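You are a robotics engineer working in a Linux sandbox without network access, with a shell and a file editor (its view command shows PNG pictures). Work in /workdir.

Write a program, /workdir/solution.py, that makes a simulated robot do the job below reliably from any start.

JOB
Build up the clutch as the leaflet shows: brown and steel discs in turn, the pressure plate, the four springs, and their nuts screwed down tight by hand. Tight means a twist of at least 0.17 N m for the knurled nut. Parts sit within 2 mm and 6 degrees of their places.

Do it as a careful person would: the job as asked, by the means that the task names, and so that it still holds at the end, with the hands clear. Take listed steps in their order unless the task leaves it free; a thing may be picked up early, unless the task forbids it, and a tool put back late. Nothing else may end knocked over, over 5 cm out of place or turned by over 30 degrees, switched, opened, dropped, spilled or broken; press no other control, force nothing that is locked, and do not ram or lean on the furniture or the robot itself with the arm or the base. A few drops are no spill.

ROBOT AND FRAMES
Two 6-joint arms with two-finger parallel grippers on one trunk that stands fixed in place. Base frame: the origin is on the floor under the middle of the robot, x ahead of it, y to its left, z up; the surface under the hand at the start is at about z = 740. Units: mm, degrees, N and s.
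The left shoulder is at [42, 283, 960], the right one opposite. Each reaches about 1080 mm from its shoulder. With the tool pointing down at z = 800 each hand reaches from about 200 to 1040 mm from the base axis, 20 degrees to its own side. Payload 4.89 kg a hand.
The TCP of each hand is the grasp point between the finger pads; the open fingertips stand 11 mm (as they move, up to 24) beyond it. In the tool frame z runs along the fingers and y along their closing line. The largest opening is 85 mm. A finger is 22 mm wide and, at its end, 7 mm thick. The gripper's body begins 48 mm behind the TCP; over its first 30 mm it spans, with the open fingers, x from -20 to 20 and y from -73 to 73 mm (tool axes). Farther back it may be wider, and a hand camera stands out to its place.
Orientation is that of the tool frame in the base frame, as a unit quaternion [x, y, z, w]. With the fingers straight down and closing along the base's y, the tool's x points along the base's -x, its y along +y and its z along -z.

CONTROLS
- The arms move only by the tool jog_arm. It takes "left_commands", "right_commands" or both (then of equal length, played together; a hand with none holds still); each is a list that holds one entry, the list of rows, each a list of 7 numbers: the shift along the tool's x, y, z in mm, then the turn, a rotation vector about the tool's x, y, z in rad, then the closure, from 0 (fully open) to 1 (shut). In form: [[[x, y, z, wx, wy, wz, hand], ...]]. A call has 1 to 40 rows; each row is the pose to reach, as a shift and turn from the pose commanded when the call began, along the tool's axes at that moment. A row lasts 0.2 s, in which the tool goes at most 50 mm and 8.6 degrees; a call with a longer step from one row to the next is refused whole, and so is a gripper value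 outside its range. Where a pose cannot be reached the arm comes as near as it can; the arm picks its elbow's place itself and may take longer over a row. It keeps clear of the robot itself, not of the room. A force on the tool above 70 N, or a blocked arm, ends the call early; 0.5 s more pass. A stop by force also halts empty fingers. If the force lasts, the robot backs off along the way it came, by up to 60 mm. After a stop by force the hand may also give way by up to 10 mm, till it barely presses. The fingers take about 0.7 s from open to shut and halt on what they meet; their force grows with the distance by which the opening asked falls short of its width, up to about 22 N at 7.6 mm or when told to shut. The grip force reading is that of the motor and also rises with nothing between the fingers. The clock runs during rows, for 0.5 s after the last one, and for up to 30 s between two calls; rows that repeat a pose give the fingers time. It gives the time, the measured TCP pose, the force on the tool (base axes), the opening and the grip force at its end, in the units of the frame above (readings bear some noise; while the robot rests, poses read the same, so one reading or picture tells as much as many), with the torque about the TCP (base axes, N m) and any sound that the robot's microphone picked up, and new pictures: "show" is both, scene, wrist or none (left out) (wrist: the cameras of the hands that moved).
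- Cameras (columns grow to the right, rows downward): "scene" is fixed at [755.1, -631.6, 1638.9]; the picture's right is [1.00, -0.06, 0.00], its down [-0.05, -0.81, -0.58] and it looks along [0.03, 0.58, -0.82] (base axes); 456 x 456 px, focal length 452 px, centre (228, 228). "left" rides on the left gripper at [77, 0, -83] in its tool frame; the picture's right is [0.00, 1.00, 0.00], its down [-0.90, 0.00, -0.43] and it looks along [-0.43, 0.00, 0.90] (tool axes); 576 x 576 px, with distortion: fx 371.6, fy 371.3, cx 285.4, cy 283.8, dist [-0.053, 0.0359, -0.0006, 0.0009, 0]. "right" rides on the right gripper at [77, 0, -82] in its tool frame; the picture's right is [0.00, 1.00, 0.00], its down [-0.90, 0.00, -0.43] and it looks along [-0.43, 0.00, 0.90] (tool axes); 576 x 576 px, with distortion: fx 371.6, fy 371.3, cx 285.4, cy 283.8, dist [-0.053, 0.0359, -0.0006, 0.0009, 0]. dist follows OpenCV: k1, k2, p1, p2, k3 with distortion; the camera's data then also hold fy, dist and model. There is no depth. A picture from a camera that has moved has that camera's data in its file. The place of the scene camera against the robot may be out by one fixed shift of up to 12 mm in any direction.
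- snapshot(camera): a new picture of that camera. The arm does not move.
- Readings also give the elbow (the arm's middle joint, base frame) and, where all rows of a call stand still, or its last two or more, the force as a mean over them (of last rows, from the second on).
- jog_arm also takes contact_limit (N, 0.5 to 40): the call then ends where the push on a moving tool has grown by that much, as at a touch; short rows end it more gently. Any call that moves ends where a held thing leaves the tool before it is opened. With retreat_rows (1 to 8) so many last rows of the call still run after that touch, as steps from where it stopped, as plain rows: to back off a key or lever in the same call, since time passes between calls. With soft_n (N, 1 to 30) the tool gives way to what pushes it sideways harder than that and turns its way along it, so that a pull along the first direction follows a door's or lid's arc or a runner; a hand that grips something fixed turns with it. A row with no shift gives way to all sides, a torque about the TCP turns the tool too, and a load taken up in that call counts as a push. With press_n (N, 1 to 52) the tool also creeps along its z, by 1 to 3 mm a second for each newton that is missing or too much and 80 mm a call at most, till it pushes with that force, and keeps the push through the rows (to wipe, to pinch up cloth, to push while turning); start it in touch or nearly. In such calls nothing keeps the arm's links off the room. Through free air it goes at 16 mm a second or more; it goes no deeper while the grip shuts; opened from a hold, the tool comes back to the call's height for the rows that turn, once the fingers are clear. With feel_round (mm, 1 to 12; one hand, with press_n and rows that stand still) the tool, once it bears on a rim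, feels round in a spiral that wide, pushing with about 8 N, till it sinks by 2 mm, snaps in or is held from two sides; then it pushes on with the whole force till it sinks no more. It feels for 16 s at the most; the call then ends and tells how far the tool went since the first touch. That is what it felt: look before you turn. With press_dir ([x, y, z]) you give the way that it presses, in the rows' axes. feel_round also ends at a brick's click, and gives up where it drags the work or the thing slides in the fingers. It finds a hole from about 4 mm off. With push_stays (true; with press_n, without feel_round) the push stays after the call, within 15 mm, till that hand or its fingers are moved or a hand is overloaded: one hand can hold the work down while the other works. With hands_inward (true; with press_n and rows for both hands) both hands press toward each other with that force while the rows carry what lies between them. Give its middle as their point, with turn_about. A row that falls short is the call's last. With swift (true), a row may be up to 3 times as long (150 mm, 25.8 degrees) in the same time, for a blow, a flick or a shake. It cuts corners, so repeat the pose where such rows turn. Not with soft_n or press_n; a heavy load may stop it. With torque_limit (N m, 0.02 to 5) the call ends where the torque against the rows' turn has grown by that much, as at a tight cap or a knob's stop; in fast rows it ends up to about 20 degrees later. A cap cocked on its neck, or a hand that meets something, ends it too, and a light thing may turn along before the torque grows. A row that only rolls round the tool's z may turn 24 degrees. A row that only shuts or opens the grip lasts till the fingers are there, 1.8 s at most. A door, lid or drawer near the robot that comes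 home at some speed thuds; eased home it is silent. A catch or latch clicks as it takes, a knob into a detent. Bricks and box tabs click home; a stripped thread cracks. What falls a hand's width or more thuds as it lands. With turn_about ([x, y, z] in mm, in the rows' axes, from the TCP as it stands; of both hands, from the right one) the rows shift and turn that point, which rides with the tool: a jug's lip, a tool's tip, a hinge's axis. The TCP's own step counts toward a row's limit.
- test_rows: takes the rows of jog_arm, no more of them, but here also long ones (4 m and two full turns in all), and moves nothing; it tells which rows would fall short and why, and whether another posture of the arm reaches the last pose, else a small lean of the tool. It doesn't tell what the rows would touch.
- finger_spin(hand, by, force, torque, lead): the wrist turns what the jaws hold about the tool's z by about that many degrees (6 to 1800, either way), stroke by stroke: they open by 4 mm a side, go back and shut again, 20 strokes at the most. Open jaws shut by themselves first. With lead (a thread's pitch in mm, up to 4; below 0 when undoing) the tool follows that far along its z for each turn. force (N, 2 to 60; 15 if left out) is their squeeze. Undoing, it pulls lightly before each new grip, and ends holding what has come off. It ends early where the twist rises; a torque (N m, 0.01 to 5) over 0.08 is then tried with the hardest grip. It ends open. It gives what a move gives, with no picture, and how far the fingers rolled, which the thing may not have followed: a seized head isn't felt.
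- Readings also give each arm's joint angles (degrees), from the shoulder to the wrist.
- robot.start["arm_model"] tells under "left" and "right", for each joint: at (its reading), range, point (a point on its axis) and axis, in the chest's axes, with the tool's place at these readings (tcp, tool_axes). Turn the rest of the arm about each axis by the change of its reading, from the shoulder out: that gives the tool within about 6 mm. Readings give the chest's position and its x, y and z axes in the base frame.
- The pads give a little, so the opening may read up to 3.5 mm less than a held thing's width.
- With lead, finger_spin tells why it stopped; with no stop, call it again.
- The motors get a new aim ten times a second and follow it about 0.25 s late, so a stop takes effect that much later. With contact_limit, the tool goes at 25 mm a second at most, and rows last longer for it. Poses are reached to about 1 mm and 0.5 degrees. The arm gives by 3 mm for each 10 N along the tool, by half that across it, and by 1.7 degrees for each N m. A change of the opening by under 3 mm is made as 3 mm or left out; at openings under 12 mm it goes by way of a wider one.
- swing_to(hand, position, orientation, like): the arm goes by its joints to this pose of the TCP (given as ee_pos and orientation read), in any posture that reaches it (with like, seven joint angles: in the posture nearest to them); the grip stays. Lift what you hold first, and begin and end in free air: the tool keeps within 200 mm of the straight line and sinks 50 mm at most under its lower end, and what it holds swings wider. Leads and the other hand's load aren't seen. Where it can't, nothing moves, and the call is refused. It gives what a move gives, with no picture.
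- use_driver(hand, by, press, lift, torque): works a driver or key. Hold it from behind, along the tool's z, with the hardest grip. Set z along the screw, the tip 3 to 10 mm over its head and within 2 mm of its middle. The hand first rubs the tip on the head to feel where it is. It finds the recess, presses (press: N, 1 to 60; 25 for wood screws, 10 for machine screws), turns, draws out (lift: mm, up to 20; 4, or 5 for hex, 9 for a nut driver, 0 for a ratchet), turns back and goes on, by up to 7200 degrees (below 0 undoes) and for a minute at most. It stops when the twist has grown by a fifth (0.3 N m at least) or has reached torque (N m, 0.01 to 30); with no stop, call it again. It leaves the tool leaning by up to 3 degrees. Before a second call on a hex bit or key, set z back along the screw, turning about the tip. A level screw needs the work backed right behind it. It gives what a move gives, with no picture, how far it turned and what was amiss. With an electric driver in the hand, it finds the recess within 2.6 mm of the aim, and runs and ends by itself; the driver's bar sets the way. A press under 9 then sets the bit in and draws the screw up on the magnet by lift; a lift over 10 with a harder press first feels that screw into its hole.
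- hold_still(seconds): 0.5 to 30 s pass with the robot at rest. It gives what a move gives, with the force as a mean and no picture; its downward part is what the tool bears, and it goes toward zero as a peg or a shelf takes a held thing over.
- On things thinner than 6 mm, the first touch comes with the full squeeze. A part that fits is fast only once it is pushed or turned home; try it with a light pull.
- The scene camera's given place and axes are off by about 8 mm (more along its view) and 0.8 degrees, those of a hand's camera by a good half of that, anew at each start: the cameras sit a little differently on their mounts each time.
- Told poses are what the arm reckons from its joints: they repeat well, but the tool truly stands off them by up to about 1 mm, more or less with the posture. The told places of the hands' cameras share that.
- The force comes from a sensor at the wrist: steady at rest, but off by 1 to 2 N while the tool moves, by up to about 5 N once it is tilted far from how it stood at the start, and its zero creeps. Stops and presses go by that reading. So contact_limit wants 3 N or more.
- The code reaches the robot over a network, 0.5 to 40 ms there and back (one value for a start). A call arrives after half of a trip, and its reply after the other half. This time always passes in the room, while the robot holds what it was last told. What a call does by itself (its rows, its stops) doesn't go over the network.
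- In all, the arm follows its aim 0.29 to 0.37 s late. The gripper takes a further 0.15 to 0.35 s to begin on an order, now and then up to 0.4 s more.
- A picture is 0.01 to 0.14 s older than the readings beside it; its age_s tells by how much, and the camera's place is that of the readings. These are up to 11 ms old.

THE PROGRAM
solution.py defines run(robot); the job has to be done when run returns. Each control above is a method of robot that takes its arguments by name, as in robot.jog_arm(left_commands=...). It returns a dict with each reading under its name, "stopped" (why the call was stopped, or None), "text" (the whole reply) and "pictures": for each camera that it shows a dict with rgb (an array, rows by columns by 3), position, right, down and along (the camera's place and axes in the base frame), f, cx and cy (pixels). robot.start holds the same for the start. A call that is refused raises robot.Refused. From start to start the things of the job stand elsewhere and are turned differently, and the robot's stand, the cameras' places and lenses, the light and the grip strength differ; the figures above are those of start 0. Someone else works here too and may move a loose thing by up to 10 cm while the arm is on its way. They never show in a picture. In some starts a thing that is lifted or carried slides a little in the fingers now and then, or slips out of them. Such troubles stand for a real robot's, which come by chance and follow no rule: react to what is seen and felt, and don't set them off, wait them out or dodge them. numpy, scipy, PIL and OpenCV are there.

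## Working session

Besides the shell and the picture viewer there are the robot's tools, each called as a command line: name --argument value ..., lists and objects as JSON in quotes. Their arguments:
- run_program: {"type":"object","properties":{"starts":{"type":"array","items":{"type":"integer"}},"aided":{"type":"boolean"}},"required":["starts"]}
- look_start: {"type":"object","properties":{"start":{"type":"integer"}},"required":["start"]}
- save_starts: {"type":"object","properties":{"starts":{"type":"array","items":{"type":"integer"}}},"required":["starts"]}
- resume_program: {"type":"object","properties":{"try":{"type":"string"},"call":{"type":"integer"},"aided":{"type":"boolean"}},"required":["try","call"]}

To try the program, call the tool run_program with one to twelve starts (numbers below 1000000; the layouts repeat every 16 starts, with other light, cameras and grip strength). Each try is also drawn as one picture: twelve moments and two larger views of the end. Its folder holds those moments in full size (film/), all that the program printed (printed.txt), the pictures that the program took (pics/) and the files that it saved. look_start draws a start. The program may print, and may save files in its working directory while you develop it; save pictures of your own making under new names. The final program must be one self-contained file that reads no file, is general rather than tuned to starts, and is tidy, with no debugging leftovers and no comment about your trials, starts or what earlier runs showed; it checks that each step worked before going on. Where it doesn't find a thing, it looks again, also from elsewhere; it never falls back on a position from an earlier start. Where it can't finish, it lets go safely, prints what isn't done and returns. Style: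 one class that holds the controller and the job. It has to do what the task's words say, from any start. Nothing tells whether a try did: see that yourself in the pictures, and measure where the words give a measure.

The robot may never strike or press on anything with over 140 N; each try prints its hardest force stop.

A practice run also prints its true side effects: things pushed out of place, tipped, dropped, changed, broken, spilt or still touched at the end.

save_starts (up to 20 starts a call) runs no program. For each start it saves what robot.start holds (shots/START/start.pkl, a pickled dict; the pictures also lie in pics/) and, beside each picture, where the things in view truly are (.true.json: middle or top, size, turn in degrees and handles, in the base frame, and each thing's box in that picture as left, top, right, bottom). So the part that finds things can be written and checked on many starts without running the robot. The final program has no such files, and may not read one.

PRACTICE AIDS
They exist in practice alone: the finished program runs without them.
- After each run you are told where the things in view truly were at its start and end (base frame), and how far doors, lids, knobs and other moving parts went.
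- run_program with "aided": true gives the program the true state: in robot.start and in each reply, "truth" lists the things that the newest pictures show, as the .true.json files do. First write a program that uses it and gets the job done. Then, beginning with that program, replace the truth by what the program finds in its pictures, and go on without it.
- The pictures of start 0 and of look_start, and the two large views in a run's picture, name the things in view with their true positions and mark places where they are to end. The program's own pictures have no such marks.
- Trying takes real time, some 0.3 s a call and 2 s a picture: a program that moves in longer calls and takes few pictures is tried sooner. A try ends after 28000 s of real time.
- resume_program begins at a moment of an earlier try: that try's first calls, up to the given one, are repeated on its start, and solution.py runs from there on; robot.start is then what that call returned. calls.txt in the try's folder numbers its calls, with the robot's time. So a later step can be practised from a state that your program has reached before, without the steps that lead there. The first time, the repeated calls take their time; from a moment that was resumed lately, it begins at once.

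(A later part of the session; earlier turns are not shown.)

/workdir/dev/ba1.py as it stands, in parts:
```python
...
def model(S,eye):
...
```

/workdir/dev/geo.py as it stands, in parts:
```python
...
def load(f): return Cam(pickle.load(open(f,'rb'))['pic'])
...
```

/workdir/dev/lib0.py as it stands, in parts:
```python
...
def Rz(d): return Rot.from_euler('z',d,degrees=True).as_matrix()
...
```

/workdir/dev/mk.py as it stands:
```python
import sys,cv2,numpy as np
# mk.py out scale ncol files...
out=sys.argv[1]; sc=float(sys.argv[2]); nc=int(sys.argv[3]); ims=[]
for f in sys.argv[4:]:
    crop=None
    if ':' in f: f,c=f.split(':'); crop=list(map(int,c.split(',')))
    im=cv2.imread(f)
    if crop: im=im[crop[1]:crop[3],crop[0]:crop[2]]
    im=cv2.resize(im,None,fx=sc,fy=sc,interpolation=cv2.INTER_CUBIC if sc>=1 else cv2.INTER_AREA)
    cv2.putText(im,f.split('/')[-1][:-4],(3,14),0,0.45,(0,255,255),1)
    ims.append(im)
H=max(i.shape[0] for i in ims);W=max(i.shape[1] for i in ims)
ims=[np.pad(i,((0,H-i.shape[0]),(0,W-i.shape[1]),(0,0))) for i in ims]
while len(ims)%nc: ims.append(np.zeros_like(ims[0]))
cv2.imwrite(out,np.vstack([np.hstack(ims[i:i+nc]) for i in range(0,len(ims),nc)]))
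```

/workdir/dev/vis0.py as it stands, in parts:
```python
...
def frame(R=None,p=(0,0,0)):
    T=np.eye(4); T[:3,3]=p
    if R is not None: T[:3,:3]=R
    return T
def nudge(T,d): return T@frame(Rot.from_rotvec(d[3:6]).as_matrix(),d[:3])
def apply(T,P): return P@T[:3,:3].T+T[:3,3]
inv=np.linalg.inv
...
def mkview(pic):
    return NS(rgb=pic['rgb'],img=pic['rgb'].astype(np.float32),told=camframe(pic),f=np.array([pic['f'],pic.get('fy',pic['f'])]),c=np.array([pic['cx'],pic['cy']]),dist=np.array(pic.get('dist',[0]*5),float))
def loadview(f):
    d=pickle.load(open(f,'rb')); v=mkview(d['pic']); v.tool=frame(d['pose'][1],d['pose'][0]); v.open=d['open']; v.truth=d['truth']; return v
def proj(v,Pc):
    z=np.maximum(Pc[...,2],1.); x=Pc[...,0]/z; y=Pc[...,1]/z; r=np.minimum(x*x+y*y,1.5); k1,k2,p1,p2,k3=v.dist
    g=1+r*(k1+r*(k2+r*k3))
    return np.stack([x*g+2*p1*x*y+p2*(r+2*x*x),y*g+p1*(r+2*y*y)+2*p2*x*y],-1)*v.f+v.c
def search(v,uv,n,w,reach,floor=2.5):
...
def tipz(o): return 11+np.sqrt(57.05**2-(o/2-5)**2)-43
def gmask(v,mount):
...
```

View /workdir/view/a.png

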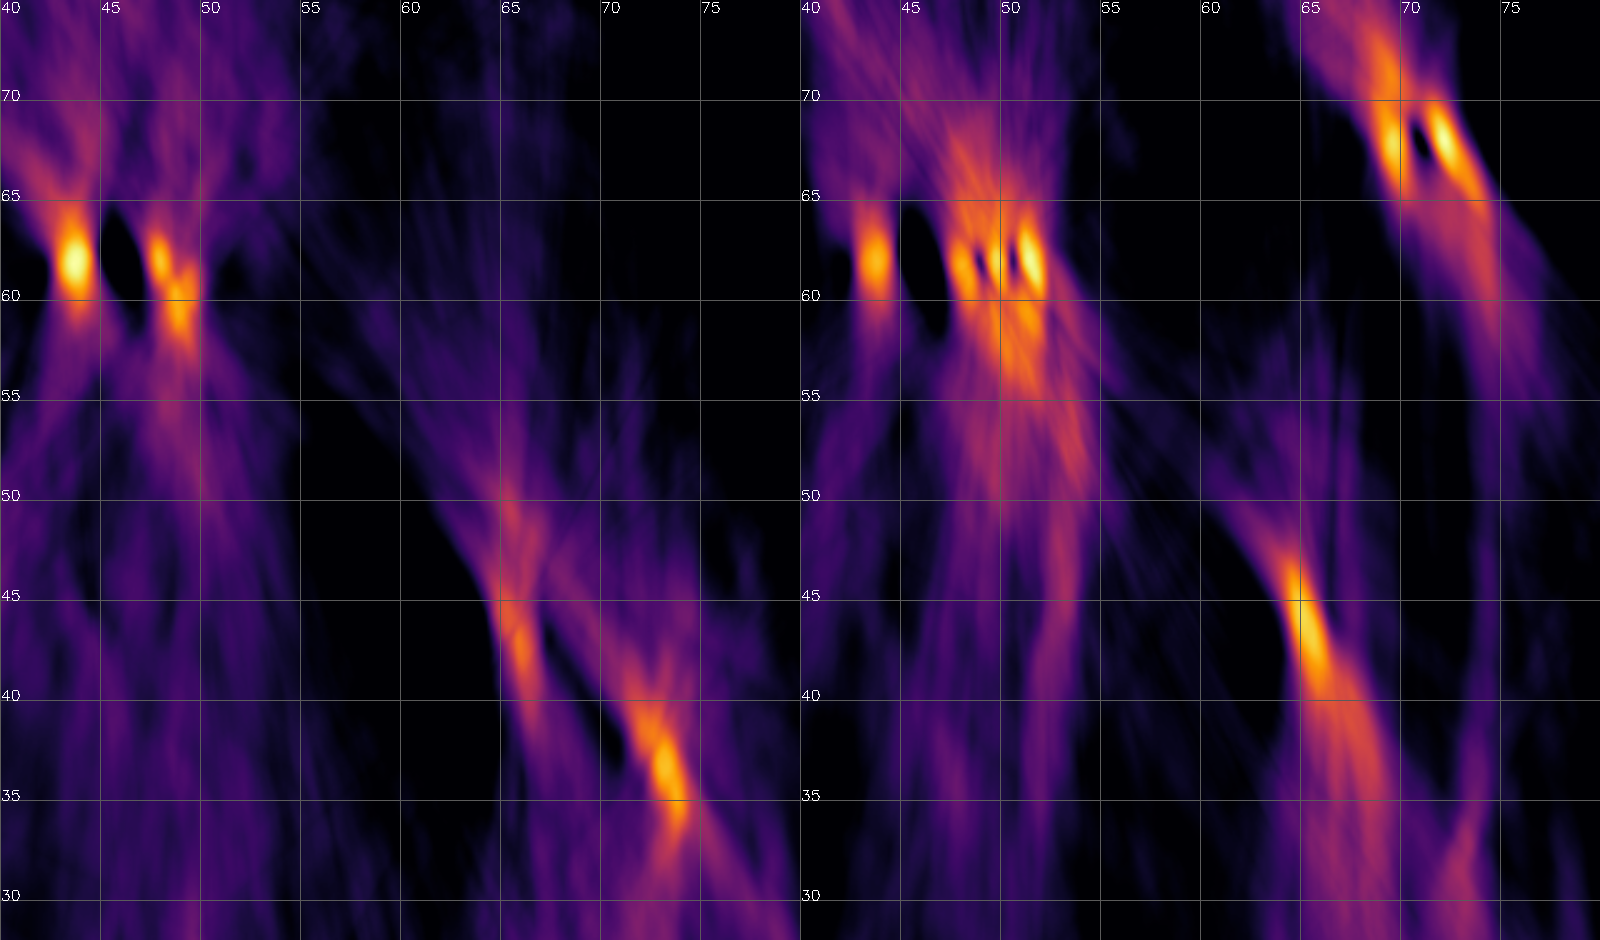

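```bash
cd /workdir/dev; cat > gfit.py <<'E'
from vis0 import *
def gfit(terms,x0,sig,reaches,verbose=True):
    """terms: (view, fn) ; fn(x,full)-> C,P,T,names,vis(,W)"""
    x=np.array(x0,float); x0=x.copy(); sig=np.array(sig,float)
    for reach in reaches:
        O=[]
        for v,fn in terms:
            C,P,T,nm,vis,W=fn(x,True); uv=proj(v,apply(C,P)); t=proj(v,apply(C,P+.5*T))-uv; L=np.linalg.norm(t,axis=1); n=t[:,::-1]*[-1,1]/L[:,None]
            vis=vis&(uv>4).all(1)&(uv<571).all(1)&(L>.25)
            off,st=search(v,uv,n,W if W is not None else np.zeros((len(uv),3)),reach); ok=vis&(st>0)
            O.append((v,fn,ok,n[ok],(uv+n*off[:,None])[ok],nm[ok],st[ok],nm[vis],uv[vis]))
        def res(x):
            out=[]
            for v,fn,ok,n,t,*_ in O:
                C,P=fn(x,False)[:2]; out.append(((proj(v,apply(C,P[ok]))-t)*n).sum(1))
            return np.concatenate(out)
        r0=res(x); J=np.stack([(res(x+np.eye(len(x))[i]*1e-4)-r0)/1e-4 for i in range(len(x))],1); dx=np.zeros(len(x))
        for k in range(8):
            e=r0+J@dx; w=1/(1+(e/(reach/5))**2)
            dx=-np.linalg.solve(J.T@(J*w[:,None])+np.diag(1/sig**2),J.T@(w*r0)+(x-x0)/sig**2)
        x=x+dx
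    if verbose:
        nm=np.concatenate([o[5] for o in O]); al=np.concatenate([o[7] for o in O]); st=np.concatenate([o[6] for o in O])
        print('; '.join(f"{k} {(nm==k).sum()}/{(al==k).sum()} med {np.median(abs(e[nm==k])):.2f} str {np.median(st[nm==k]):.0f}" for k in np.unique(nm)))
        i=0
        for o in O: print(np.median(abs(e[i:i+len(o[3])])).round(2),end=' '); i+=len(o[3])
        print()
    return x,O
def draw(O,idx,out,sc=2.4,crop=None):
    ims=[]
    for i in idx:
        v=O[i][0]; im=cv2.resize(v.rgb[:,:,::-1],None,fx=sc,fy=sc,interpolation=cv2.INTER_CUBIC)
        uv=np.vstack([o[8] for o in O if o[0] is v])
        for p in uv: cv2.circle(im,tuple(np.round(((p+.5)*sc-.5)*8).astype(int)),9,(0,0,255),-1,cv2.LINE_AA,3)
        lo=np.maximum(O[i][8].min(0)-12,0)*sc; hi=(O[i][8].max(0)+12)*sc
        ims.append(im[int(lo[1]):int(hi[1]),int(lo[0]):int(hi[0])])
    H=max(i.shape[0] for i in ims)
    cv2.imwrite(out,np.hstack([np.pad(i,((0,H-i.shape[0]),(0,0),(0,0))) for i in ims]))
def pack(E): return np.vstack([e[0] for e in E.values()]),np.vstack([e[1] for e in E.values()]),np.concatenate([[k]*len(e[0]) for k,e in E.items()])
def free(v,M,C,P):
    ij=np.clip(np.round(proj(v,apply(C,P))).astype(int),0,575); return gmask(v,M)[ij[:,1],ij[:,0]]==0
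def unocc(P,eye,solid):
    d=eye-P; d/=np.linalg.norm(d,axis=1)[:,None]
    return ~solid(P[:,None]+d[:,None]*np.arange(2,110,1.)[None,:,None]).any(1)
E
cat > ba2.py <<'E'
from gfit import *
import ba1
def solid(P):
    x,y,z=P[...,0],P[...,1],P[...,2]; r=np.hypot(x,y); a=np.arctan2(y,x)
    b=(a%(np.pi/6))-np.pi/12; u=r*np.cos(b); t=np.abs(r*np.sin(b))
    s=(r<65)&(z<43.5)|(r<74)&(z<35)|(r>44)&(r<49)&(z<61.5)|(u>68.5)&(u<73.7)&(t<12)&(z<67)|(r>49)&(u<52.7)&(t<6.5)&(z<61)|(r<80)&(z<22)&(z>14)
    d=np.hypot(np.abs(x)-24.7,np.abs(y)-24.7)
    return s|(d<6.3)&(z<91)|(d<3.2)&(z<106)|(r<7.5)&(z<56)
S=dict(ba1.S); S.update(fl_r=65.5,fl_z=44,hi_r=43.7,h_z=62,ho_r=48,fo_r=72.1,fi_r=69.6,f_z=68,hex_a=13.4,hex_z=52,sh_r=7.8,sh_z=56.6,post=35,w_c=76,w_r=7.5,w_z=9.5,slot=6.8,fb_r=68.5,pl=85,pl_z=8)
keys=[k for k in S if k not in('st_r','st_z','tip_z','sp_r','sp_w','sp_z','rim_r','rim_z','f_wt','h_z')]
M0,M,B,_=pickle.load(open('ba1.pkl','rb'))
V=[loadview(f'../runs/004_start1/L{i:02d}.pkl') for i in range(15)]
for v in V: v.tool=v.told@inv(M0)
def term(v,M,B,keys):
    def fn(x,full):
        s=dict(S); s.update(zip(keys,x[12:])); m=nudge(M,x); C=inv(v.tool@m)@nudge(B,x[6:12]); eye=inv(C)[:3,3]; P,T,nm=ba1.model(s,eye)
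        if not full: return C,P
        return C,P,T,nm,(unocc(P,eye,solid)|(nm=='postside'))&free(v,m,C,P),None
    return v,fn
x,O=gfit([term(v,M,B,keys) for v in V],np.r_[np.zeros(12),[S[k] for k in keys]],np.r_[[5]*3,[.01]*3,[20]*3,.005,.005,.1,[2]*len(keys)],(3,2,2,2,2))
S.update(zip(keys,x[12:])); print({k:round(float(S[k]),2) for k in keys}); M=nudge(M,x); B=nudge(B,x[6:12]); print(M.round(4),B.round(4))
pickle.dump((M0,M,B,S),open('ba2.pkl','wb'))
for v in V:
    x,_=gfit([term(v,M,B,[])],np.zeros(12),np.r_[[1e-5]*6,[5]*3,1e-6,1e-6,.1],(3,2,2),False); print(x[6:9].round(2),np.degrees(x[11]).round(2),end='; ')
draw(O,[1,12],'../view/a.png')
# start 0
V=[loadview(f'../runs/003_start0/bask{i}.pkl') for i in range(4)]
N0=inv(V[0].tool)@V[0].told
for v in V: v.tool=v.told@inv(N0)
x,O=gfit([term(v,N0,frame(None,(829,97,740)),[]) for v in V],np.zeros(12),np.r_[[5]*3,[.01]*3,[20]*3,.002,.002,.1],(16,12,12,10,8,8,6,6,5,4,4,3,3,2,2,2))
print(x[:3].round(2),np.degrees(x[3:6]).round(2),(x[6:9]+[829,97,740]).round(2),np.degrees(x[9:]).round(2))
pickle.dump((N0,nudge(N0,x)),open('cal0.pkl','wb'))
E
time python3 ba2.py
```

```text
cone 764/782 med 0.25 str 23; flange 798/810 med 0.27 str 24; fside-1 370/388 med 0.20 str 14; fside1 380/392 med 0.19 str 15; ftopi 676/689 med 0.21 str 22; ftopo 671/687 med 0.37 str 18; hex 310/324 med 0.21 str 29; hubin 845/889 med 0.18 str 30; hubout 291/308 med 0.23 str 17; plate 609/631 med 0.35 str 7; postside 540/574 med 0.34 str 12; shaft 279/279 med 0.36 str 32; washer 588/655 med 0.67 str 10
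0.25 0.21 0.18 0.5 0.19 0.27 0.34 0.38 0.25 0.19 0.29 0.33 0.31 0.22 0.3 
{'fl_r': 65.3, 'fl_z': 44.06, 'hi_r': 43.68, 'ho_r': 47.98, 'fo_r': 71.83, 'f_z': 67.94, 'fi_r': 69.6, 'hex_a': 12.57, 'hex_z': 52.74, 'sh_r': 7.82, 'sh_z': 56.6, 'post': 34.89, 'cone_r': 5.96, 'cone_z': 91.9, 'w_c': 75.88, 'w_r': 7.2, 'w_z': 10.72, 'slot': 6.8, 'fb_r': 68.54, 'pl': 84.99, 'pl_z': 8.13, 'p_r': 5.99}
[[ 7.90000e-03 -8.99400e-01 -4.37100e-01  7.70857e+01]
 [ 9.99900e-01  1.90000e-03  1.41000e-02 -3.88070e+00]
 [-1.18000e-02 -4.37200e-01  8.99300e-01 -8.82796e+01]
 [ 0.00000e+00  0.00000e+00  0.00000e+00  1.00000e+00]] [[ 1.000000e+00 -4.300000e-03  1.800000e-03  8.793323e+02]
 [ 4.300000e-03  1.000000e+00  2.700000e-03  5.007400e+01]
 [-1.800000e-03 -2.700000e-03  1.000000e+00  7.413772e+02]
 [ 0.000000e+00  0.000000e+00  0.000000e+00  1.000000e+00]]
[ 0.21  0.03 -0.23] -0.04; [-0.04 -0.1   0.02] -0.0; [-0.02  0.03  0.17] 0.0; [0.13 0.32 0.03] 0.0; [-0.08  0.04  0.11] -0.03; [ 0.13  0.11 -0.13] -0.02; [ 0.12 -0.14 -0.34] 0.02; [-0.24 -0.09 -0.16] 0.02; [0.1  0.02 0.11] 0.04; [-0.    0.01 -0.2 ] 0.04; [-0.02 -0.05 -0.19] 0.02; [-0.03  0.19  0.4 ] -0.01; [ 0.    0.2  -0.17] 0.0; [0.12 0.01 0.  ] -0.06; [-0.1   0.17  0.14] -0.01; cone 198/211 med 0.29 str 17; flange 224/228 med 0.35 str 18; fside-1 115/117 med 0.26 str 11; fside1 109/113 med 0.28 str 12; ftopi 183/190 med 0.39 str 15; ftopo 184/190 med 0.53 str 13; hex 86/96 med 0.22 str 25; hubin 227/236 med 0.24 str 24; hubout 82/84 med 0.35 str 14; plate 137/145 med 0.48 str 5; postside 122/136 med 0.38 str 8; shaft 79/80 med 0.40 str 21; washer 130/170 med 0.91 str 8
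0.94 0.28 0.26 0.28 
[5.57 2.37 7.05] [-0.7  -0.33  0.03] [829.49  98.1  742.93] [-0.02 -0.04  0.16]
real	0m16.068s
user	0m16.132s
sys	0m0.414s
```

View /workdir/view/a.png

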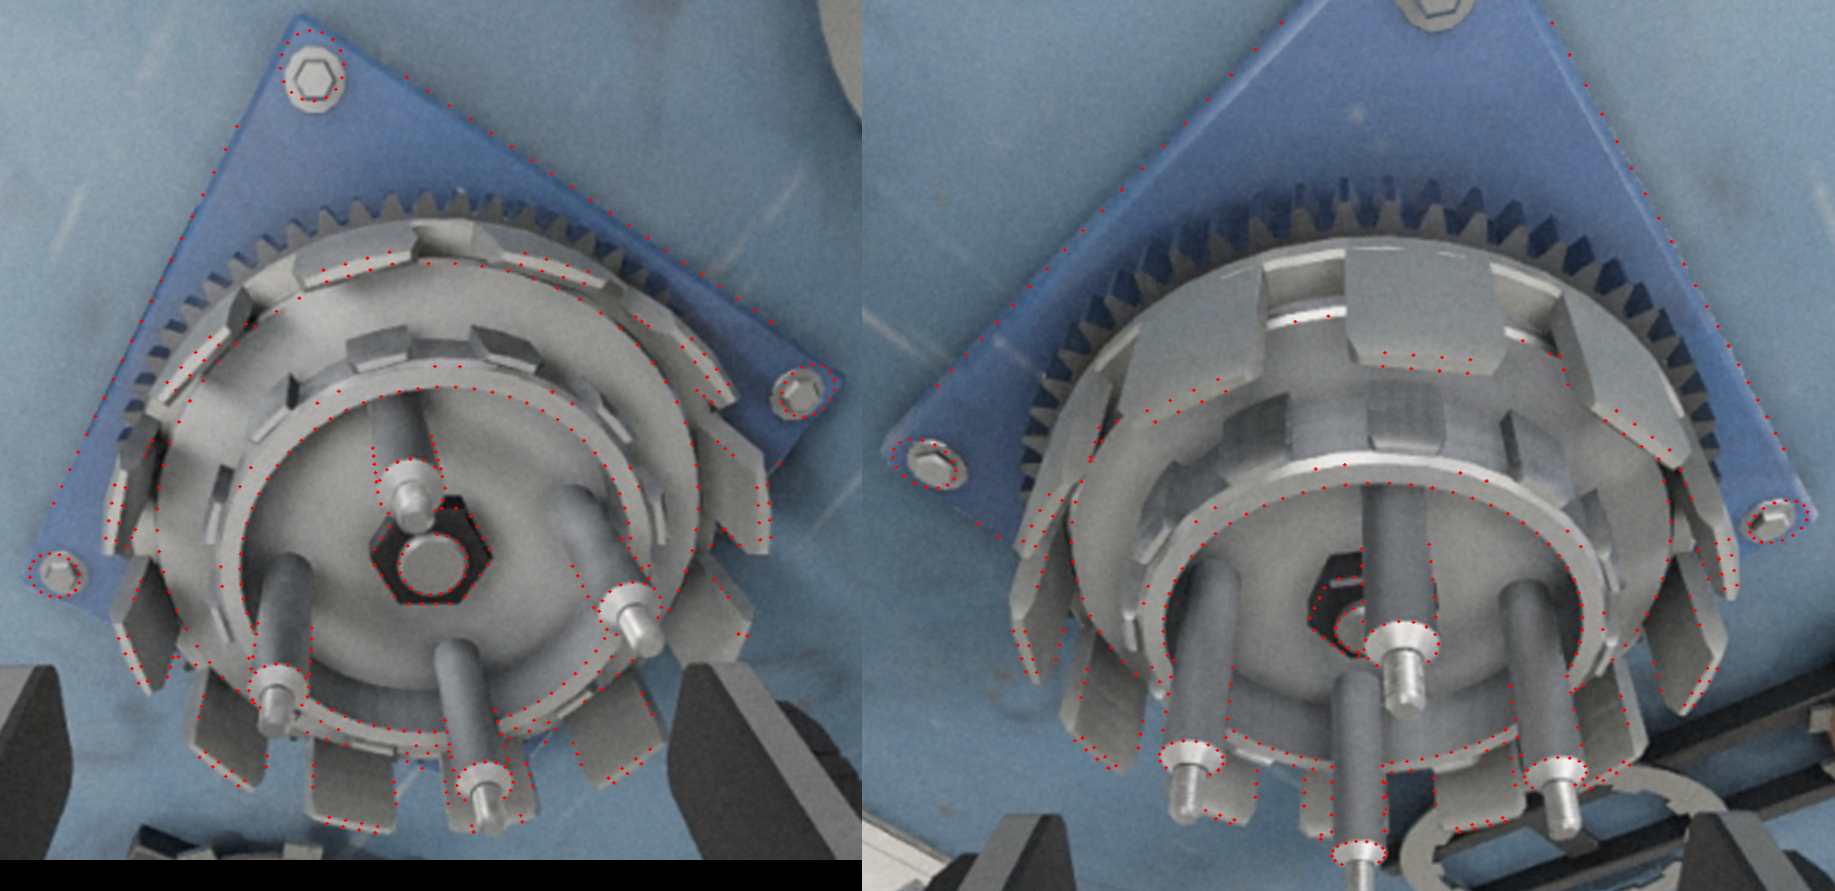

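```bash
cd /workdir/dev; cat > shp.py <<'E'
from gfit import *
N0,N=pickle.load(open('cal0.pkl','rb'))
def fric(s):
    E={}
    E['in']=arc(s['ri'],0,72); E['out']=rep(arc(s['ro'],0,3,a0=8,a1=22),12)
    E['tip']=rep(seg((s['rt'],-6,0),(s['rt'],6,0),3),12)
    for k in(-1,1): E['side%d'%k]=rep(seg((s['ro']+1,k*s['w'],0),(s['rt']-1,k*s['w'],0),2),12)
    return pack(E)
def steel(s):
    E={}
    E['out']=arc(s['ro'],0,72); E['in']=rep(arc(s['ri'],0,3,a0=8,a1=22),12)
    E['tip']=rep(seg((s['rt'],-4,0),(s['rt'],4,0),3),12)
    for k in(-1,1): E['side%d'%k]=rep(seg((s['rt']+.5,k*s['w'],0),(s['ri']-1,k*s['w'],0),1),12)
    return pack(E)
def run(f,mod,S,c,yaw,fix):
    v=loadview(f'../runs/003_start0/{f}.pkl'); v.tool=v.told@inv(N0); keys=[k for k in S if k!=fix]; B=frame(Rz(yaw),c)
    def fn(x,full):
        s=dict(S); s.update(zip(keys,x[6:])); C=inv(v.tool@N)@nudge(B,x[:6]); P,T,nm=mod(s)
        return C,P,T,nm,(free(v,N,C,P) if full else None),None
    x0=np.r_[np.zeros(6),[S[k] for k in keys]]
    x,O=gfit([(v,fn)],x0,np.r_[[5]*3,.1,.1,.1,[2]*len(keys)],(8,6,6,4,4,3,3,2,2,2))
    T=nudge(B,x); print(f,T[:3,3].round(2),np.degrees(np.arctan2(T[1,0],T[0,0])).round(2),np.degrees(np.arccos(T[2,2])).round(2),dict(zip(keys,x[6:].round(2).tolist())))
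    return O
O=run('fric1',fric,dict(ri=54,ro=66,rt=73.5,w=6),(886,475,756),-73,'rt')
O+=run('steel0',steel,dict(ri=54,ro=67,rt=51,w=5),(886,297,755),-86,'ro')
draw(O,[0,1],'../view/a.png',3)
# plate with right hand
V=[loadview(f'../runs/004_start1/R{i:02d}.pkl') for i in range(11)]
R0=inv(V[0].tool)@V[0].told
for v in V: v.tool=v.told@inv(R0)
def plate(s):
    E={}
    E['rimo']=arc(s['ro'],s['zo'],60); E['rimi']=arc(s['ri'],s['zt'],60)
    E['ho']=rep(arc(s['ho'],s['zt'],16,(s['post'],0)),4,45);E['hi']=rep(arc(s['hi'],s['zt'],16,(s['post'],0)),4,45)
    E['knob']=arc(s['k'],s['zk'],24); E['kin']=arc(s['kin'],s['zk'],12)
    P,T,nm=pack(E); sg=np.array([dict(rimo=1,rimi=-1,ho=1,hi=-1,knob=1,kin=-1)[k] for k in nm])
    return P,T,nm,sg[:,None]*np.ones(3)/3
S=dict(ro=65.5,zo=8,ri=62,zt=8,ho=12,hi=10.5,post=35,k=9,zk=30,kin=3); keys=[k for k in S if k!='zk']
B=frame(Rz(11),(969,-369,740))
def term(v):
    def fn(x,full):
        s=dict(S); s.update(zip(keys,x[12:])); m=nudge(R0,x); C=inv(v.tool@m)@nudge(B,x[6:12]); P,T,nm,W=plate(s)
        if not full: return C,P
        return C,P,T,nm,free(v,m,C,P)&unocc(P,inv(C)[:3,3],lambda Q:(np.hypot(Q[...,0],Q[...,1])<11)&(Q[...,2]<29.5)),W*SG
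    return v,fn
for SG in(-1,):
  x0=np.r_[np.zeros(12),[S[k] for k in keys]]
  x,O=gfit([term(v) for v in V],x0,np.r_[[5]*3,[.01]*3,[20]*3,.005,.005,.1,[1e-3]*len(keys)],(20,16,12,12,10,8,8,6,5),False)
  x,O=gfit([term(v) for v in V],x,np.r_[[5]*3,[.01]*3,[20]*3,.005,.005,.1,[2]*len(keys)],(4,4,3,3,2,2,2))
  print(x[:3].round(2),np.degrees(x[3:6]).round(2),nudge(B,x[6:12])[:3,3].round(2),np.degrees(x[9:12]).round(2),dict(zip(keys,x[12:].round(2).tolist())))
pickle.dump((R0,nudge(R0,x)),open('cal1r.pkl','wb'))
draw(O,[1,9],'../view/b.png',3)
E
time python3 shp.py; python3 mk.py ../view/a.png 0.8 1 ../view/a.png ../view/b.png
```

```text
in 72/72 med 0.28 str 15; out 36/36 med 0.19 str 10; side-1 24/24 med 0.14 str 14; side1 24/24 med 0.06 str 13; tip 36/36 med 0.09 str 9
0.17 
fric1 [886.63 473.13 755.69] -72.84 0.04 {'ri': 53.75, 'ro': 66.94, 'w': 6.35}
in 36/36 med 0.08 str 21; out 69/69 med 0.12 str 13; side-1 12/12 med 0.09 str 21; side1 12/12 med 0.14 str 23; tip 36/36 med 0.12 str 21
0.12 
steel0 [886.47 296.44 752.84] -85.77 0.08 {'ri': 53.46, 'rt': 49.87, 'w': 5.84}
hi 689/689 med 0.15 str 52; ho 690/690 med 0.15 str 51; kin 132/132 med 0.16 str 38; knob 264/264 med 0.17 str 37; rimi 660/660 med 0.17 str 51; rimo 660/660 med 0.15 str 46
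0.09 0.17 0.15 0.27 0.09 0.13 0.17 0.14 0.16 0.28 0.45 
[-1.04 -2.56 -5.11] [-0.25 -0.11 -0.32] [ 969.34 -368.7   739.23] [-0.17  0.12 -0.  ] {'ro': 66.28, 'zo': 9.42, 'ri': 62.99, 'zt': 9.61, 'ho': 12.46, 'hi': 10.67, 'post': 35.46, 'k': 10.65, 'kin': 3.83}
real	0m6.523s
user	0m7.860s
sys	0m0.205s
```

View /workdir/view/a.png

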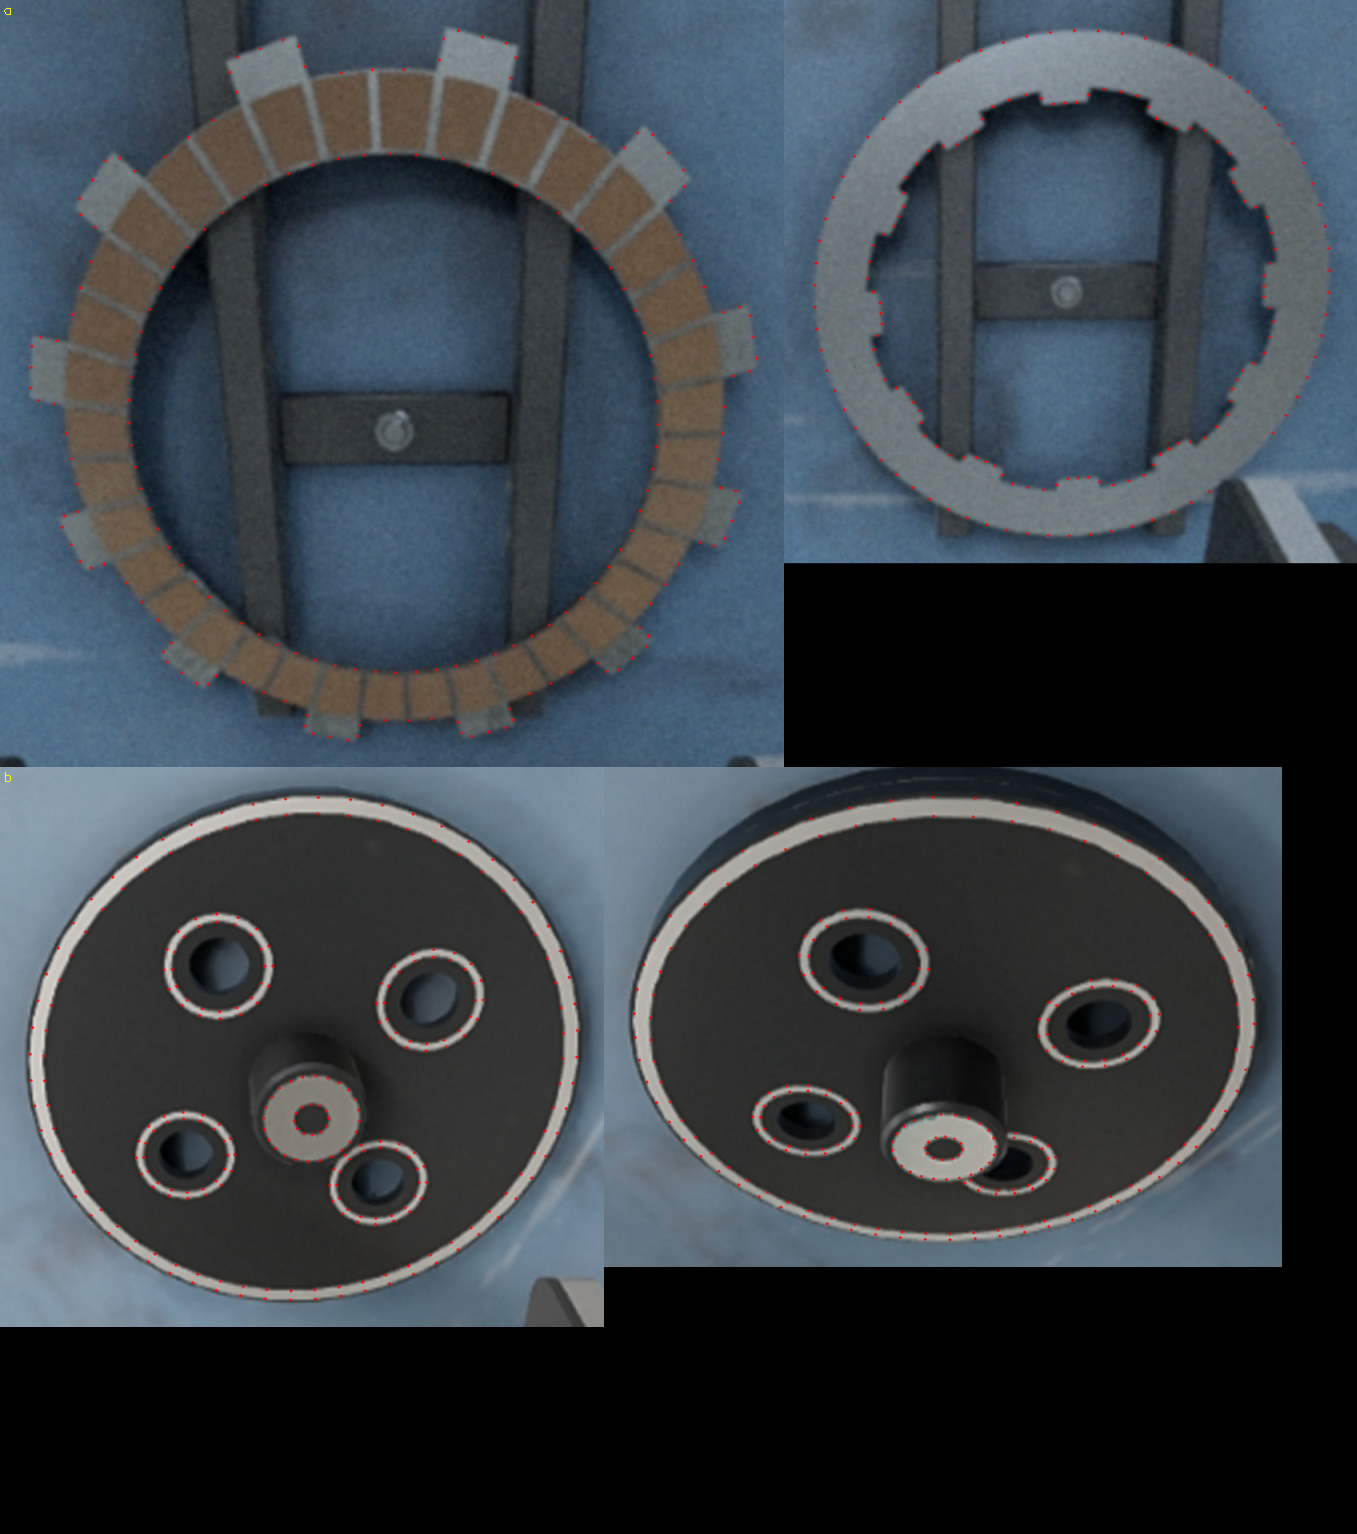

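```bash
cd /workdir/dev; cat > fing.py <<'E'
from gfit import *
def pads(s,o):
    h=o/2+s['dy']; tz=tipz(o)+s['dz']; E={}; W=[]
    def add(k,a,b,n,m,w,sy):
        a=np.array(a)*[1,sy,1]+[s['dx'],0,0]; b=np.array(b)*[1,sy,1]+[s['dx'],0,0]
        if sy<0: a,b=b,a
        E[k+str(sy)]=seg(a,b,n,m); W.extend([w]*n)
    for sy in(-1,1):
        add('gi',(s['x'],h+s['t1'],tz-5),(s['x'],h+s['t1'],tz-35),12,0,1,sy)
        add('go',(s['x'],h+s['t2'],tz-14),(s['x'],h+s['t2'],tz-33),8,0,-1,sy)
        add('far',(-s['xf'],h,tz-5),(-s['xf'],h,tz-35),12,0,0,sy)
        add('tip',(-7,h,tz),(7,h,tz),8,0,0,sy)
        add('end',(s['x']-.7,h+1,tz-s['ze']),(s['x']-.7,h+6,tz-s['ze']),4,0,0,sy)
        add('back',(s['x'],h+2.2,tz-s['L']),(s['x'],h+5.5,tz-s['L']),3,0,0,sy)
    P,T,nm=pack(E); return P,T,nm,np.array(W)[:,None]*np.ones(3)/3
S=dict(dy=0,dz=0,dx=0,x=11,t1=1.3,t2=7,xf=11,ze=1,L=37.5)
if __name__=='__main__':
  M0,M,B,_=pickle.load(open('ba2.pkl','rb'));R0,R=pickle.load(open('cal1r.pkl','rb'));N0,N=pickle.load(open('cal0.pkl','rb'))
  for nm_,Mx,files in (('L1',M,['004_start1/F0','004_start1/L13']),('R1',R,['004_start1/R02','004_start1/R06']),('L0',N,['003_start0/steel0','003_start0/fric1'])):
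    keys=['dx','dy','dz','t1','t2','ze','L']; V=[loadview(f'../runs/{f}.pkl') for f in files]
    def term(v):
        def fn(x,full):
            s=dict(S); s.update(zip(keys,x[6:])); P,T,nm,W=pads(s,v.open); return inv(nudge(Mx,x)),P,T,nm,np.ones(len(P),bool),W*SG
        return v,fn
    SG=1
    x,O=gfit([term(v) for v in V],np.r_[np.zeros(6),[S[k] for k in keys]],np.r_[1,[1e-5]*5,2,.01,2,.3,.3,.3,.3],(10,8,6,4,4,3,2,2))
    print(nm_,x[:6].round(2),dict(zip(keys,x[6:].round(2).tolist())))
    if nm_=='L1': draw(O,[0],'../view/a.png',3.5)
E
python3 fing.py
```

```text
back-1 5/6 med 1.08 str 15; back1 6/6 med 0.18 str 8; end-1 3/8 med 2.44 str 5; end1 4/8 med 1.98 str 21; far-1 24/24 med 0.09 str 37; far1 24/24 med 0.12 str 23; tip-1 16/16 med 0.16 str 35; tip1 16/16 med 0.15 str 25
0.16 0.12 
L1 [-0.95  0.   -0.   -0.    0.    0.  ] {'dx': 0.23, 'dy': 0.0, 'dz': 0.82, 't1': 1.3, 't2': 7.0, 'ze': 1.04, 'L': 37.45}
back-1 6/6 med 0.06 str 8; back1 5/6 med 1.70 str 13; end-1 8/8 med 1.13 str 21; end1 8/8 med 0.55 str 24; far-1 24/24 med 0.14 str 33; far1 24/24 med 1.30 str 42; gi-1 12/24 med 0.80 str 7; gi1 24/24 med 0.07 str 5; go-1 1/16 med 1.92 str 3; tip-1 16/16 med 0.09 str 40; tip1 16/16 med 0.08 str 43
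0.13 0.19 
R1 [-0.48 -0.    0.    0.    0.   -0.  ] {'dx': 0.16, 'dy': 0.0, 'dz': -1.44, 't1': 0.38, 't2': 7.02, 'ze': 1.23, 'L': 37.32}
back-1 6/6 med 0.30 str 12; back1 6/6 med 0.11 str 11; end-1 1/8 med 2.51 str 9; end1 5/8 med 2.18 str 9; far-1 24/24 med 0.12 str 26; far1 24/24 med 0.10 str 18; go-1 1/16 med 0.96 str 5; go1 1/16 med 1.53 str 3; tip-1 16/16 med 0.10 str 25; tip1 16/16 med 0.14 str 18
0.12 0.15 
L0 [ 1.7 -0.   0.   0.   0.   0. ] {'dx': 0.16, 'dy': 0.0, 'dz': -0.61, 't1': 1.3, 't2': 7.07, 'ze': 1.03, 'L': 37.45}
```

View /workdir/view/a.png

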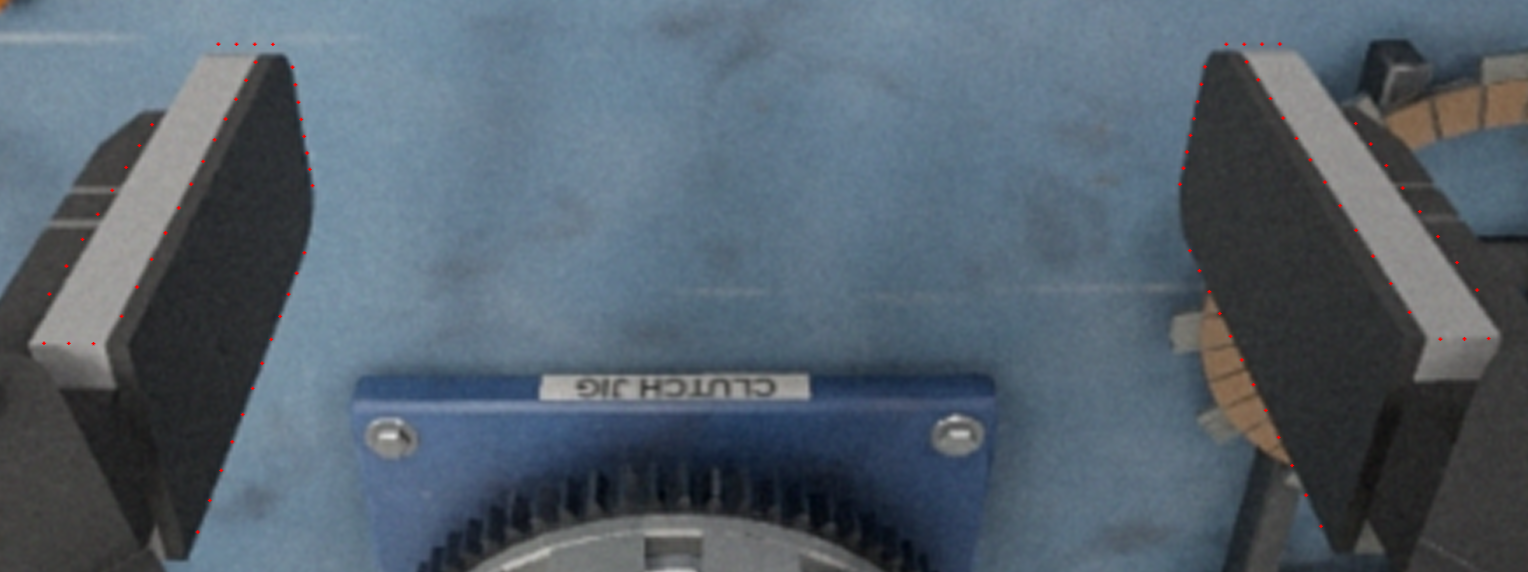

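```bash
cd /workdir/dev; cat > fing2.py <<'E'
from fing import *
M0,M,B,_=pickle.load(open('ba2.pkl','rb'));R0,R=pickle.load(open('cal1r.pkl','rb'));N0,N=pickle.load(open('cal0.pkl','rb'))
S.update(t1=1.4,t2=6.5,ze=2.2)
def term(v,Mx,keys):
    def fn(x,full):
        s=dict(S); s.update(zip(keys,x[6:])); P,T,nm,W=pads(s,v.open); return inv(Mx)@nudge(np.eye(4),x),P,T,nm,np.ones(len(P),bool),-W
    return v,fn
for nm_,Mx,files in (('L1',M,['004_start1/F0','004_start1/L13','004_start1/L03']),('R1',R,['004_start1/R02','004_start1/R06']),('L0',N,['003_start0/steel0','003_start0/fric1'])):
    keys=['t1','t2','ze','L','xf']; V=[loadview(f'../runs/{f}.pkl') for f in files]
    x,O=gfit([term(v,Mx,keys) for v in V],np.r_[np.zeros(6),[S[k] for k in keys]],np.r_[[3]*3,[1e-5]*3,[1]*5],(10,8,6,4,4,3,2,2))
    print(nm_,x[:3].round(2),np.degrees(x[3:6]).round(2),dict(zip(keys,x[6:].round(2).tolist())))
    x,O=gfit([term(v,Mx,keys) for v in V],x,np.r_[[3]*3,[.1]*3,[1]*5],(3,2,2),False)
    print('  ',x[:3].round(2),np.degrees(x[3:6]).round(2),dict(zip(keys,x[6:].round(2).tolist())))
for f in('F30','F55','F70','F80','F90'):
    v=loadview(f'../runs/004_start1/{f}.pkl'); keys=['dy']
    x,O=gfit([term(v,M,keys)],np.zeros(7),np.r_[[3]*3,[1e-5]*3,1],(8,6,4,4,3,2,2),False); print(f,v.open,tipz(v.open).round(2),x[[0,1,2,6]].round(2))
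E
python3 fing2.py
```

```text
back-1 8/9 med 0.74 str 10; back1 9/9 med 0.15 str 10; end-1 12/12 med 0.34 str 18; end1 12/12 med 0.42 str 18; far-1 36/36 med 0.10 str 37; far1 36/36 med 0.11 str 25; gi-1 36/36 med 0.04 str 35; gi1 36/36 med 0.06 str 33; go-1 24/24 med 0.04 str 37; go1 24/24 med 0.08 str 33; tip-1 24/24 med 0.18 str 36; tip1 24/24 med 0.18 str 27
0.11 0.09 0.12 
L1 [0.14 0.96 0.81] [ 0.  0. -0.] {'t1': 1.48, 't2': 6.58, 'ze': 2.49, 'L': 37.37, 'xf': 10.91}
   [0.15 0.89 0.8 ] [ 0.    0.12 -0.18] {'t1': 1.48, 't2': 6.58, 'ze': 2.52, 'L': 37.38, 'xf': 10.91}
back-1 6/6 med 0.08 str 8; back1 5/6 med 1.56 str 16; end-1 8/8 med 1.07 str 22; end1 8/8 med 0.10 str 20; far-1 24/24 med 0.13 str 34; far1 24/24 med 0.11 str 41; gi-1 24/24 med 0.07 str 23; gi1 24/24 med 0.05 str 23; go-1 16/16 med 0.07 str 23; go1 16/16 med 0.08 str 23; tip-1 16/16 med 0.63 str 39; tip1 16/16 med 0.26 str 42
0.11 0.1 
R1 [ 0.56  0.62 -1.28] [ 0.  0. -0.] {'t1': 1.56, 't2': 6.62, 'ze': 2.22, 'L': 37.78, 'xf': 10.89}
   [ 0.59  0.53 -1.42] [ 0.11  0.06 -0.2 ] {'t1': 1.55, 't2': 6.61, 'ze': 2.41, 'L': 37.44, 'xf': 10.92}
back-1 5/6 med 0.26 str 12; back1 6/6 med 0.13 str 11; end-1 7/8 med 0.28 str 16; end1 8/8 med 0.29 str 10; far-1 24/24 med 0.10 str 26; far1 24/24 med 0.10 str 18; gi-1 24/24 med 0.06 str 29; gi1 24/24 med 0.06 str 28; go-1 16/16 med 0.06 str 28; go1 16/16 med 0.05 str 27; tip-1 16/16 med 0.11 str 25; tip1 16/16 med 0.15 str 17
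0.08 0.08 
L0 [-0.03 -1.69 -0.62] [ 0. -0. -0.] {'t1': 1.46, 't2': 6.61, 'ze': 2.22, 'L': 37.29, 'xf': 10.82}
   [-0.07 -1.73 -0.61] [ 0.01 -0.11 -0.08] {'t1': 1.48, 't2': 6.63, 'ze': 2.16, 'L': 37.34, 'xf': 10.79}
F30 59.3 19.45 [ 0.39  0.89  0.12 -0.07]
F55 38.4 23.25 [ 0.38  0.86 -0.01 -0.04]
F70 25.2 24.54 [ 0.59  0.83 -1.12  0.03]
F80 17.3 24.93 [ 0.62  0.81 -0.78  0.02]
F90 8.9 25.05 [ 0.29  0.84 -0.14 -0.04]
```

```bash
cd /workdir/dev; cat > col.py <<'E'
from vis0 import *
import json
rows=[]
for i in range(16):
    s=pickle.load(open(f'../shots/{i}/start.pkl','rb'))
    for h in('left','right'):
        v=mkview(s['pictures'][h]); im=v.img; C=inv(v.told)
        g=np.median(im[530:,150:430].reshape(-1,3),0); g2=np.median(np.r_[im[470:,40:130].reshape(-1,3),im[470:,450:540].reshape(-1,3)],0)
        uv=proj(v,apply(C,np.array([[x,y,740.] for x in range(640,900,10) for y in range(-400,500,10)]))); uv=uv[(uv[:,0]>0)&(uv[:,0]<575)&(uv[:,1]<335)].astype(int)
        b=np.median(im[uv[:,1],uv[:,0]],0)
        noise=np.std((im-cv2.GaussianBlur(im,(0,0),2))[545:570,250:330])
        rows.append((i,h,g2,b)); 
        print(i,h[0],g2,b,'lnRB grip %.2f bench %.2f | lnG grip %.2f bench %.2f noise %.1f f %.0f'%(np.log(g2[0]/g2[2]),np.log(b[0]/b[2]),np.log(g2[1]/np.sqrt(g2[0]*g2[2])),np.log(b[1]/np.sqrt(b[0]*b[2])),noise,v.f[0]))
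ims=[pickle.load(open(f'../shots/{i}/start.pkl','rb'))['pictures'][h]['rgb'][120:480,:,::-1] for i,h in((2,'left'),(3,'right'),(7,'left'),(8,'right'),(11,'left'),(13,'right'),(15,'left'),(9,'right'),(10,'left'))]
cv2.imwrite('../view/a.png',np.vstack([np.hstack(ims[k:k+3]) for k in(0,3,6)]))
E
python3 col.py
```

```text
0 l [57. 63. 67.] [ 96.  124.  150.5] lnRB grip -0.16 bench -0.45 | lnG grip 0.02 bench 0.03 noise 10.8 f 372
0 r [66. 68. 68.] [104. 128. 148.] lnRB grip -0.03 bench -0.35 | lnG grip 0.01 bench 0.03 noise 0.6 f 372
1 l [75. 74. 72.] [128. 148. 164.] lnRB grip 0.04 bench -0.25 | lnG grip 0.01 bench 0.02 noise 2.0 f 372
1 r [69. 68. 65.] [130. 153. 169.] lnRB grip 0.06 bench -0.26 | lnG grip 0.02 bench 0.03 noise 18.2 f 372
2 l [63. 62. 61.] [100. 119. 135.] lnRB grip 0.03 bench -0.30 | lnG grip 0.00 bench 0.02 noise 10.1 f 372
2 r [63. 58. 53.] [101. 114. 124.] lnRB grip 0.17 bench -0.21 | lnG grip 0.00 bench 0.02 noise 0.9 f 372
3 l [50. 51. 50.] [ 82.5  98.  109. ] lnRB grip 0.00 bench -0.28 | lnG grip 0.02 bench 0.03 noise 11.2 f 372
3 r [61. 65. 63.] [112. 135. 153.] lnRB grip -0.03 bench -0.31 | lnG grip 0.05 bench 0.03 noise 1.4 f 372
4 l [63. 60. 61.] [109. 119. 131.] lnRB grip 0.03 bench -0.18 | lnG grip -0.03 bench -0.00 noise 7.5 f 372
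4 r [58. 56. 54.] [117. 136. 152.] lnRB grip 0.07 bench -0.26 | lnG grip 0.00 bench 0.02 noise 2.7 f 372
5 l [39. 41. 44.] [ 87. 110. 132.] lnRB grip -0.12 bench -0.42 | lnG grip -0.01 bench 0.03 noise 8.4 f 372
5 r [44. 44. 45.] [111. 129. 149.] lnRB grip -0.02 bench -0.29 | lnG grip -0.01 bench 0.00 noise 10.1 f 372
6 l [47. 45. 45.] [ 85.  94. 104.] lnRB grip 0.04 bench -0.20 | lnG grip -0.02 bench -0.00 noise 8.6 f 372
6 r [59. 58. 57.] [108. 128. 148.] lnRB grip 0.03 bench -0.32 | lnG grip 0.00 bench 0.01 noise 0.7 f 372
7 l [53. 52. 54.] [101. 120. 138.] lnRB grip -0.02 bench -0.31 | lnG grip -0.03 bench 0.02 noise 16.1 f 372
7 r [56. 59. 60.] [ 98. 124. 147.] lnRB grip -0.07 bench -0.41 | lnG grip 0.02 bench 0.03 noise 6.0 f 372
8 l [40. 40. 42.] [77. 88. 95.] lnRB grip -0.05 bench -0.21 | lnG grip -0.02 bench 0.03 noise 3.5 f 372
8 r [53. 54. 53.] [103. 122. 140.] lnRB grip 0.00 bench -0.31 | lnG grip 0.02 bench 0.02 noise 13.4 f 372
9 l [64. 56. 53.] [106. 113. 123.] lnRB grip 0.19 bench -0.15 | lnG grip -0.04 bench -0.01 noise 0.7 f 372
9 r [44. 54. 54.] [101. 126. 143.] lnRB grip -0.20 bench -0.35 | lnG grip 0.10 bench 0.05 noise 4.5 f 372
10 l [46. 46. 46.] [ 87. 104. 118.] lnRB grip 0.00 bench -0.30 | lnG grip 0.00 bench 0.03 noise 4.0 f 372
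10 r [46. 51. 50.] [ 87. 111. 129.] lnRB grip -0.08 bench -0.39 | lnG grip 0.06 bench 0.05 noise 14.6 f 372
11 l [59. 57. 55.] [113. 124. 136.] lnRB grip 0.07 bench -0.19 | lnG grip 0.00 bench 0.00 noise 2.5 f 372
11 r [67. 65. 64.] [109. 129. 146.] lnRB grip 0.05 bench -0.29 | lnG grip -0.01 bench 0.02 noise 10.3 f 372
12 l [52. 56. 59.] [104.5 123.  142. ] lnRB grip -0.13 bench -0.31 | lnG grip 0.01 bench 0.01 noise 10.5 f 372
12 r [59. 59. 57.] [103. 125. 140.] lnRB grip 0.03 bench -0.31 | lnG grip 0.02 bench 0.04 noise 0.7 f 372
13 l [57. 60. 64.] [105. 126. 150.] lnRB grip -0.12 bench -0.36 | lnG grip -0.01 bench 0.00 noise 13.8 f 372
13 r [57. 60. 62.] [100. 126. 148.] lnRB grip -0.08 bench -0.39 | lnG grip 0.01 bench 0.04 noise 8.3 f 372
14 l [69. 66. 65.] [110. 126. 143.] lnRB grip 0.06 bench -0.26 | lnG grip -0.01 bench 0.00 noise 13.3 f 372
14 r [68. 63. 61.] [115. 133. 149.] lnRB grip 0.11 bench -0.26 | lnG grip -0.02 bench 0.02 noise 8.2 f 372
15 l [61. 59. 61.] [104.5 116.  130. ] lnRB grip 0.00 bench -0.22 | lnG grip -0.03 bench -0.00 noise 4.6 f 372
15 r [61. 65. 62.] [111. 130. 145.] lnRB grip -0.02 bench -0.27 | lnG grip 0.06 bench 0.02 noise 18.2 f 372
```

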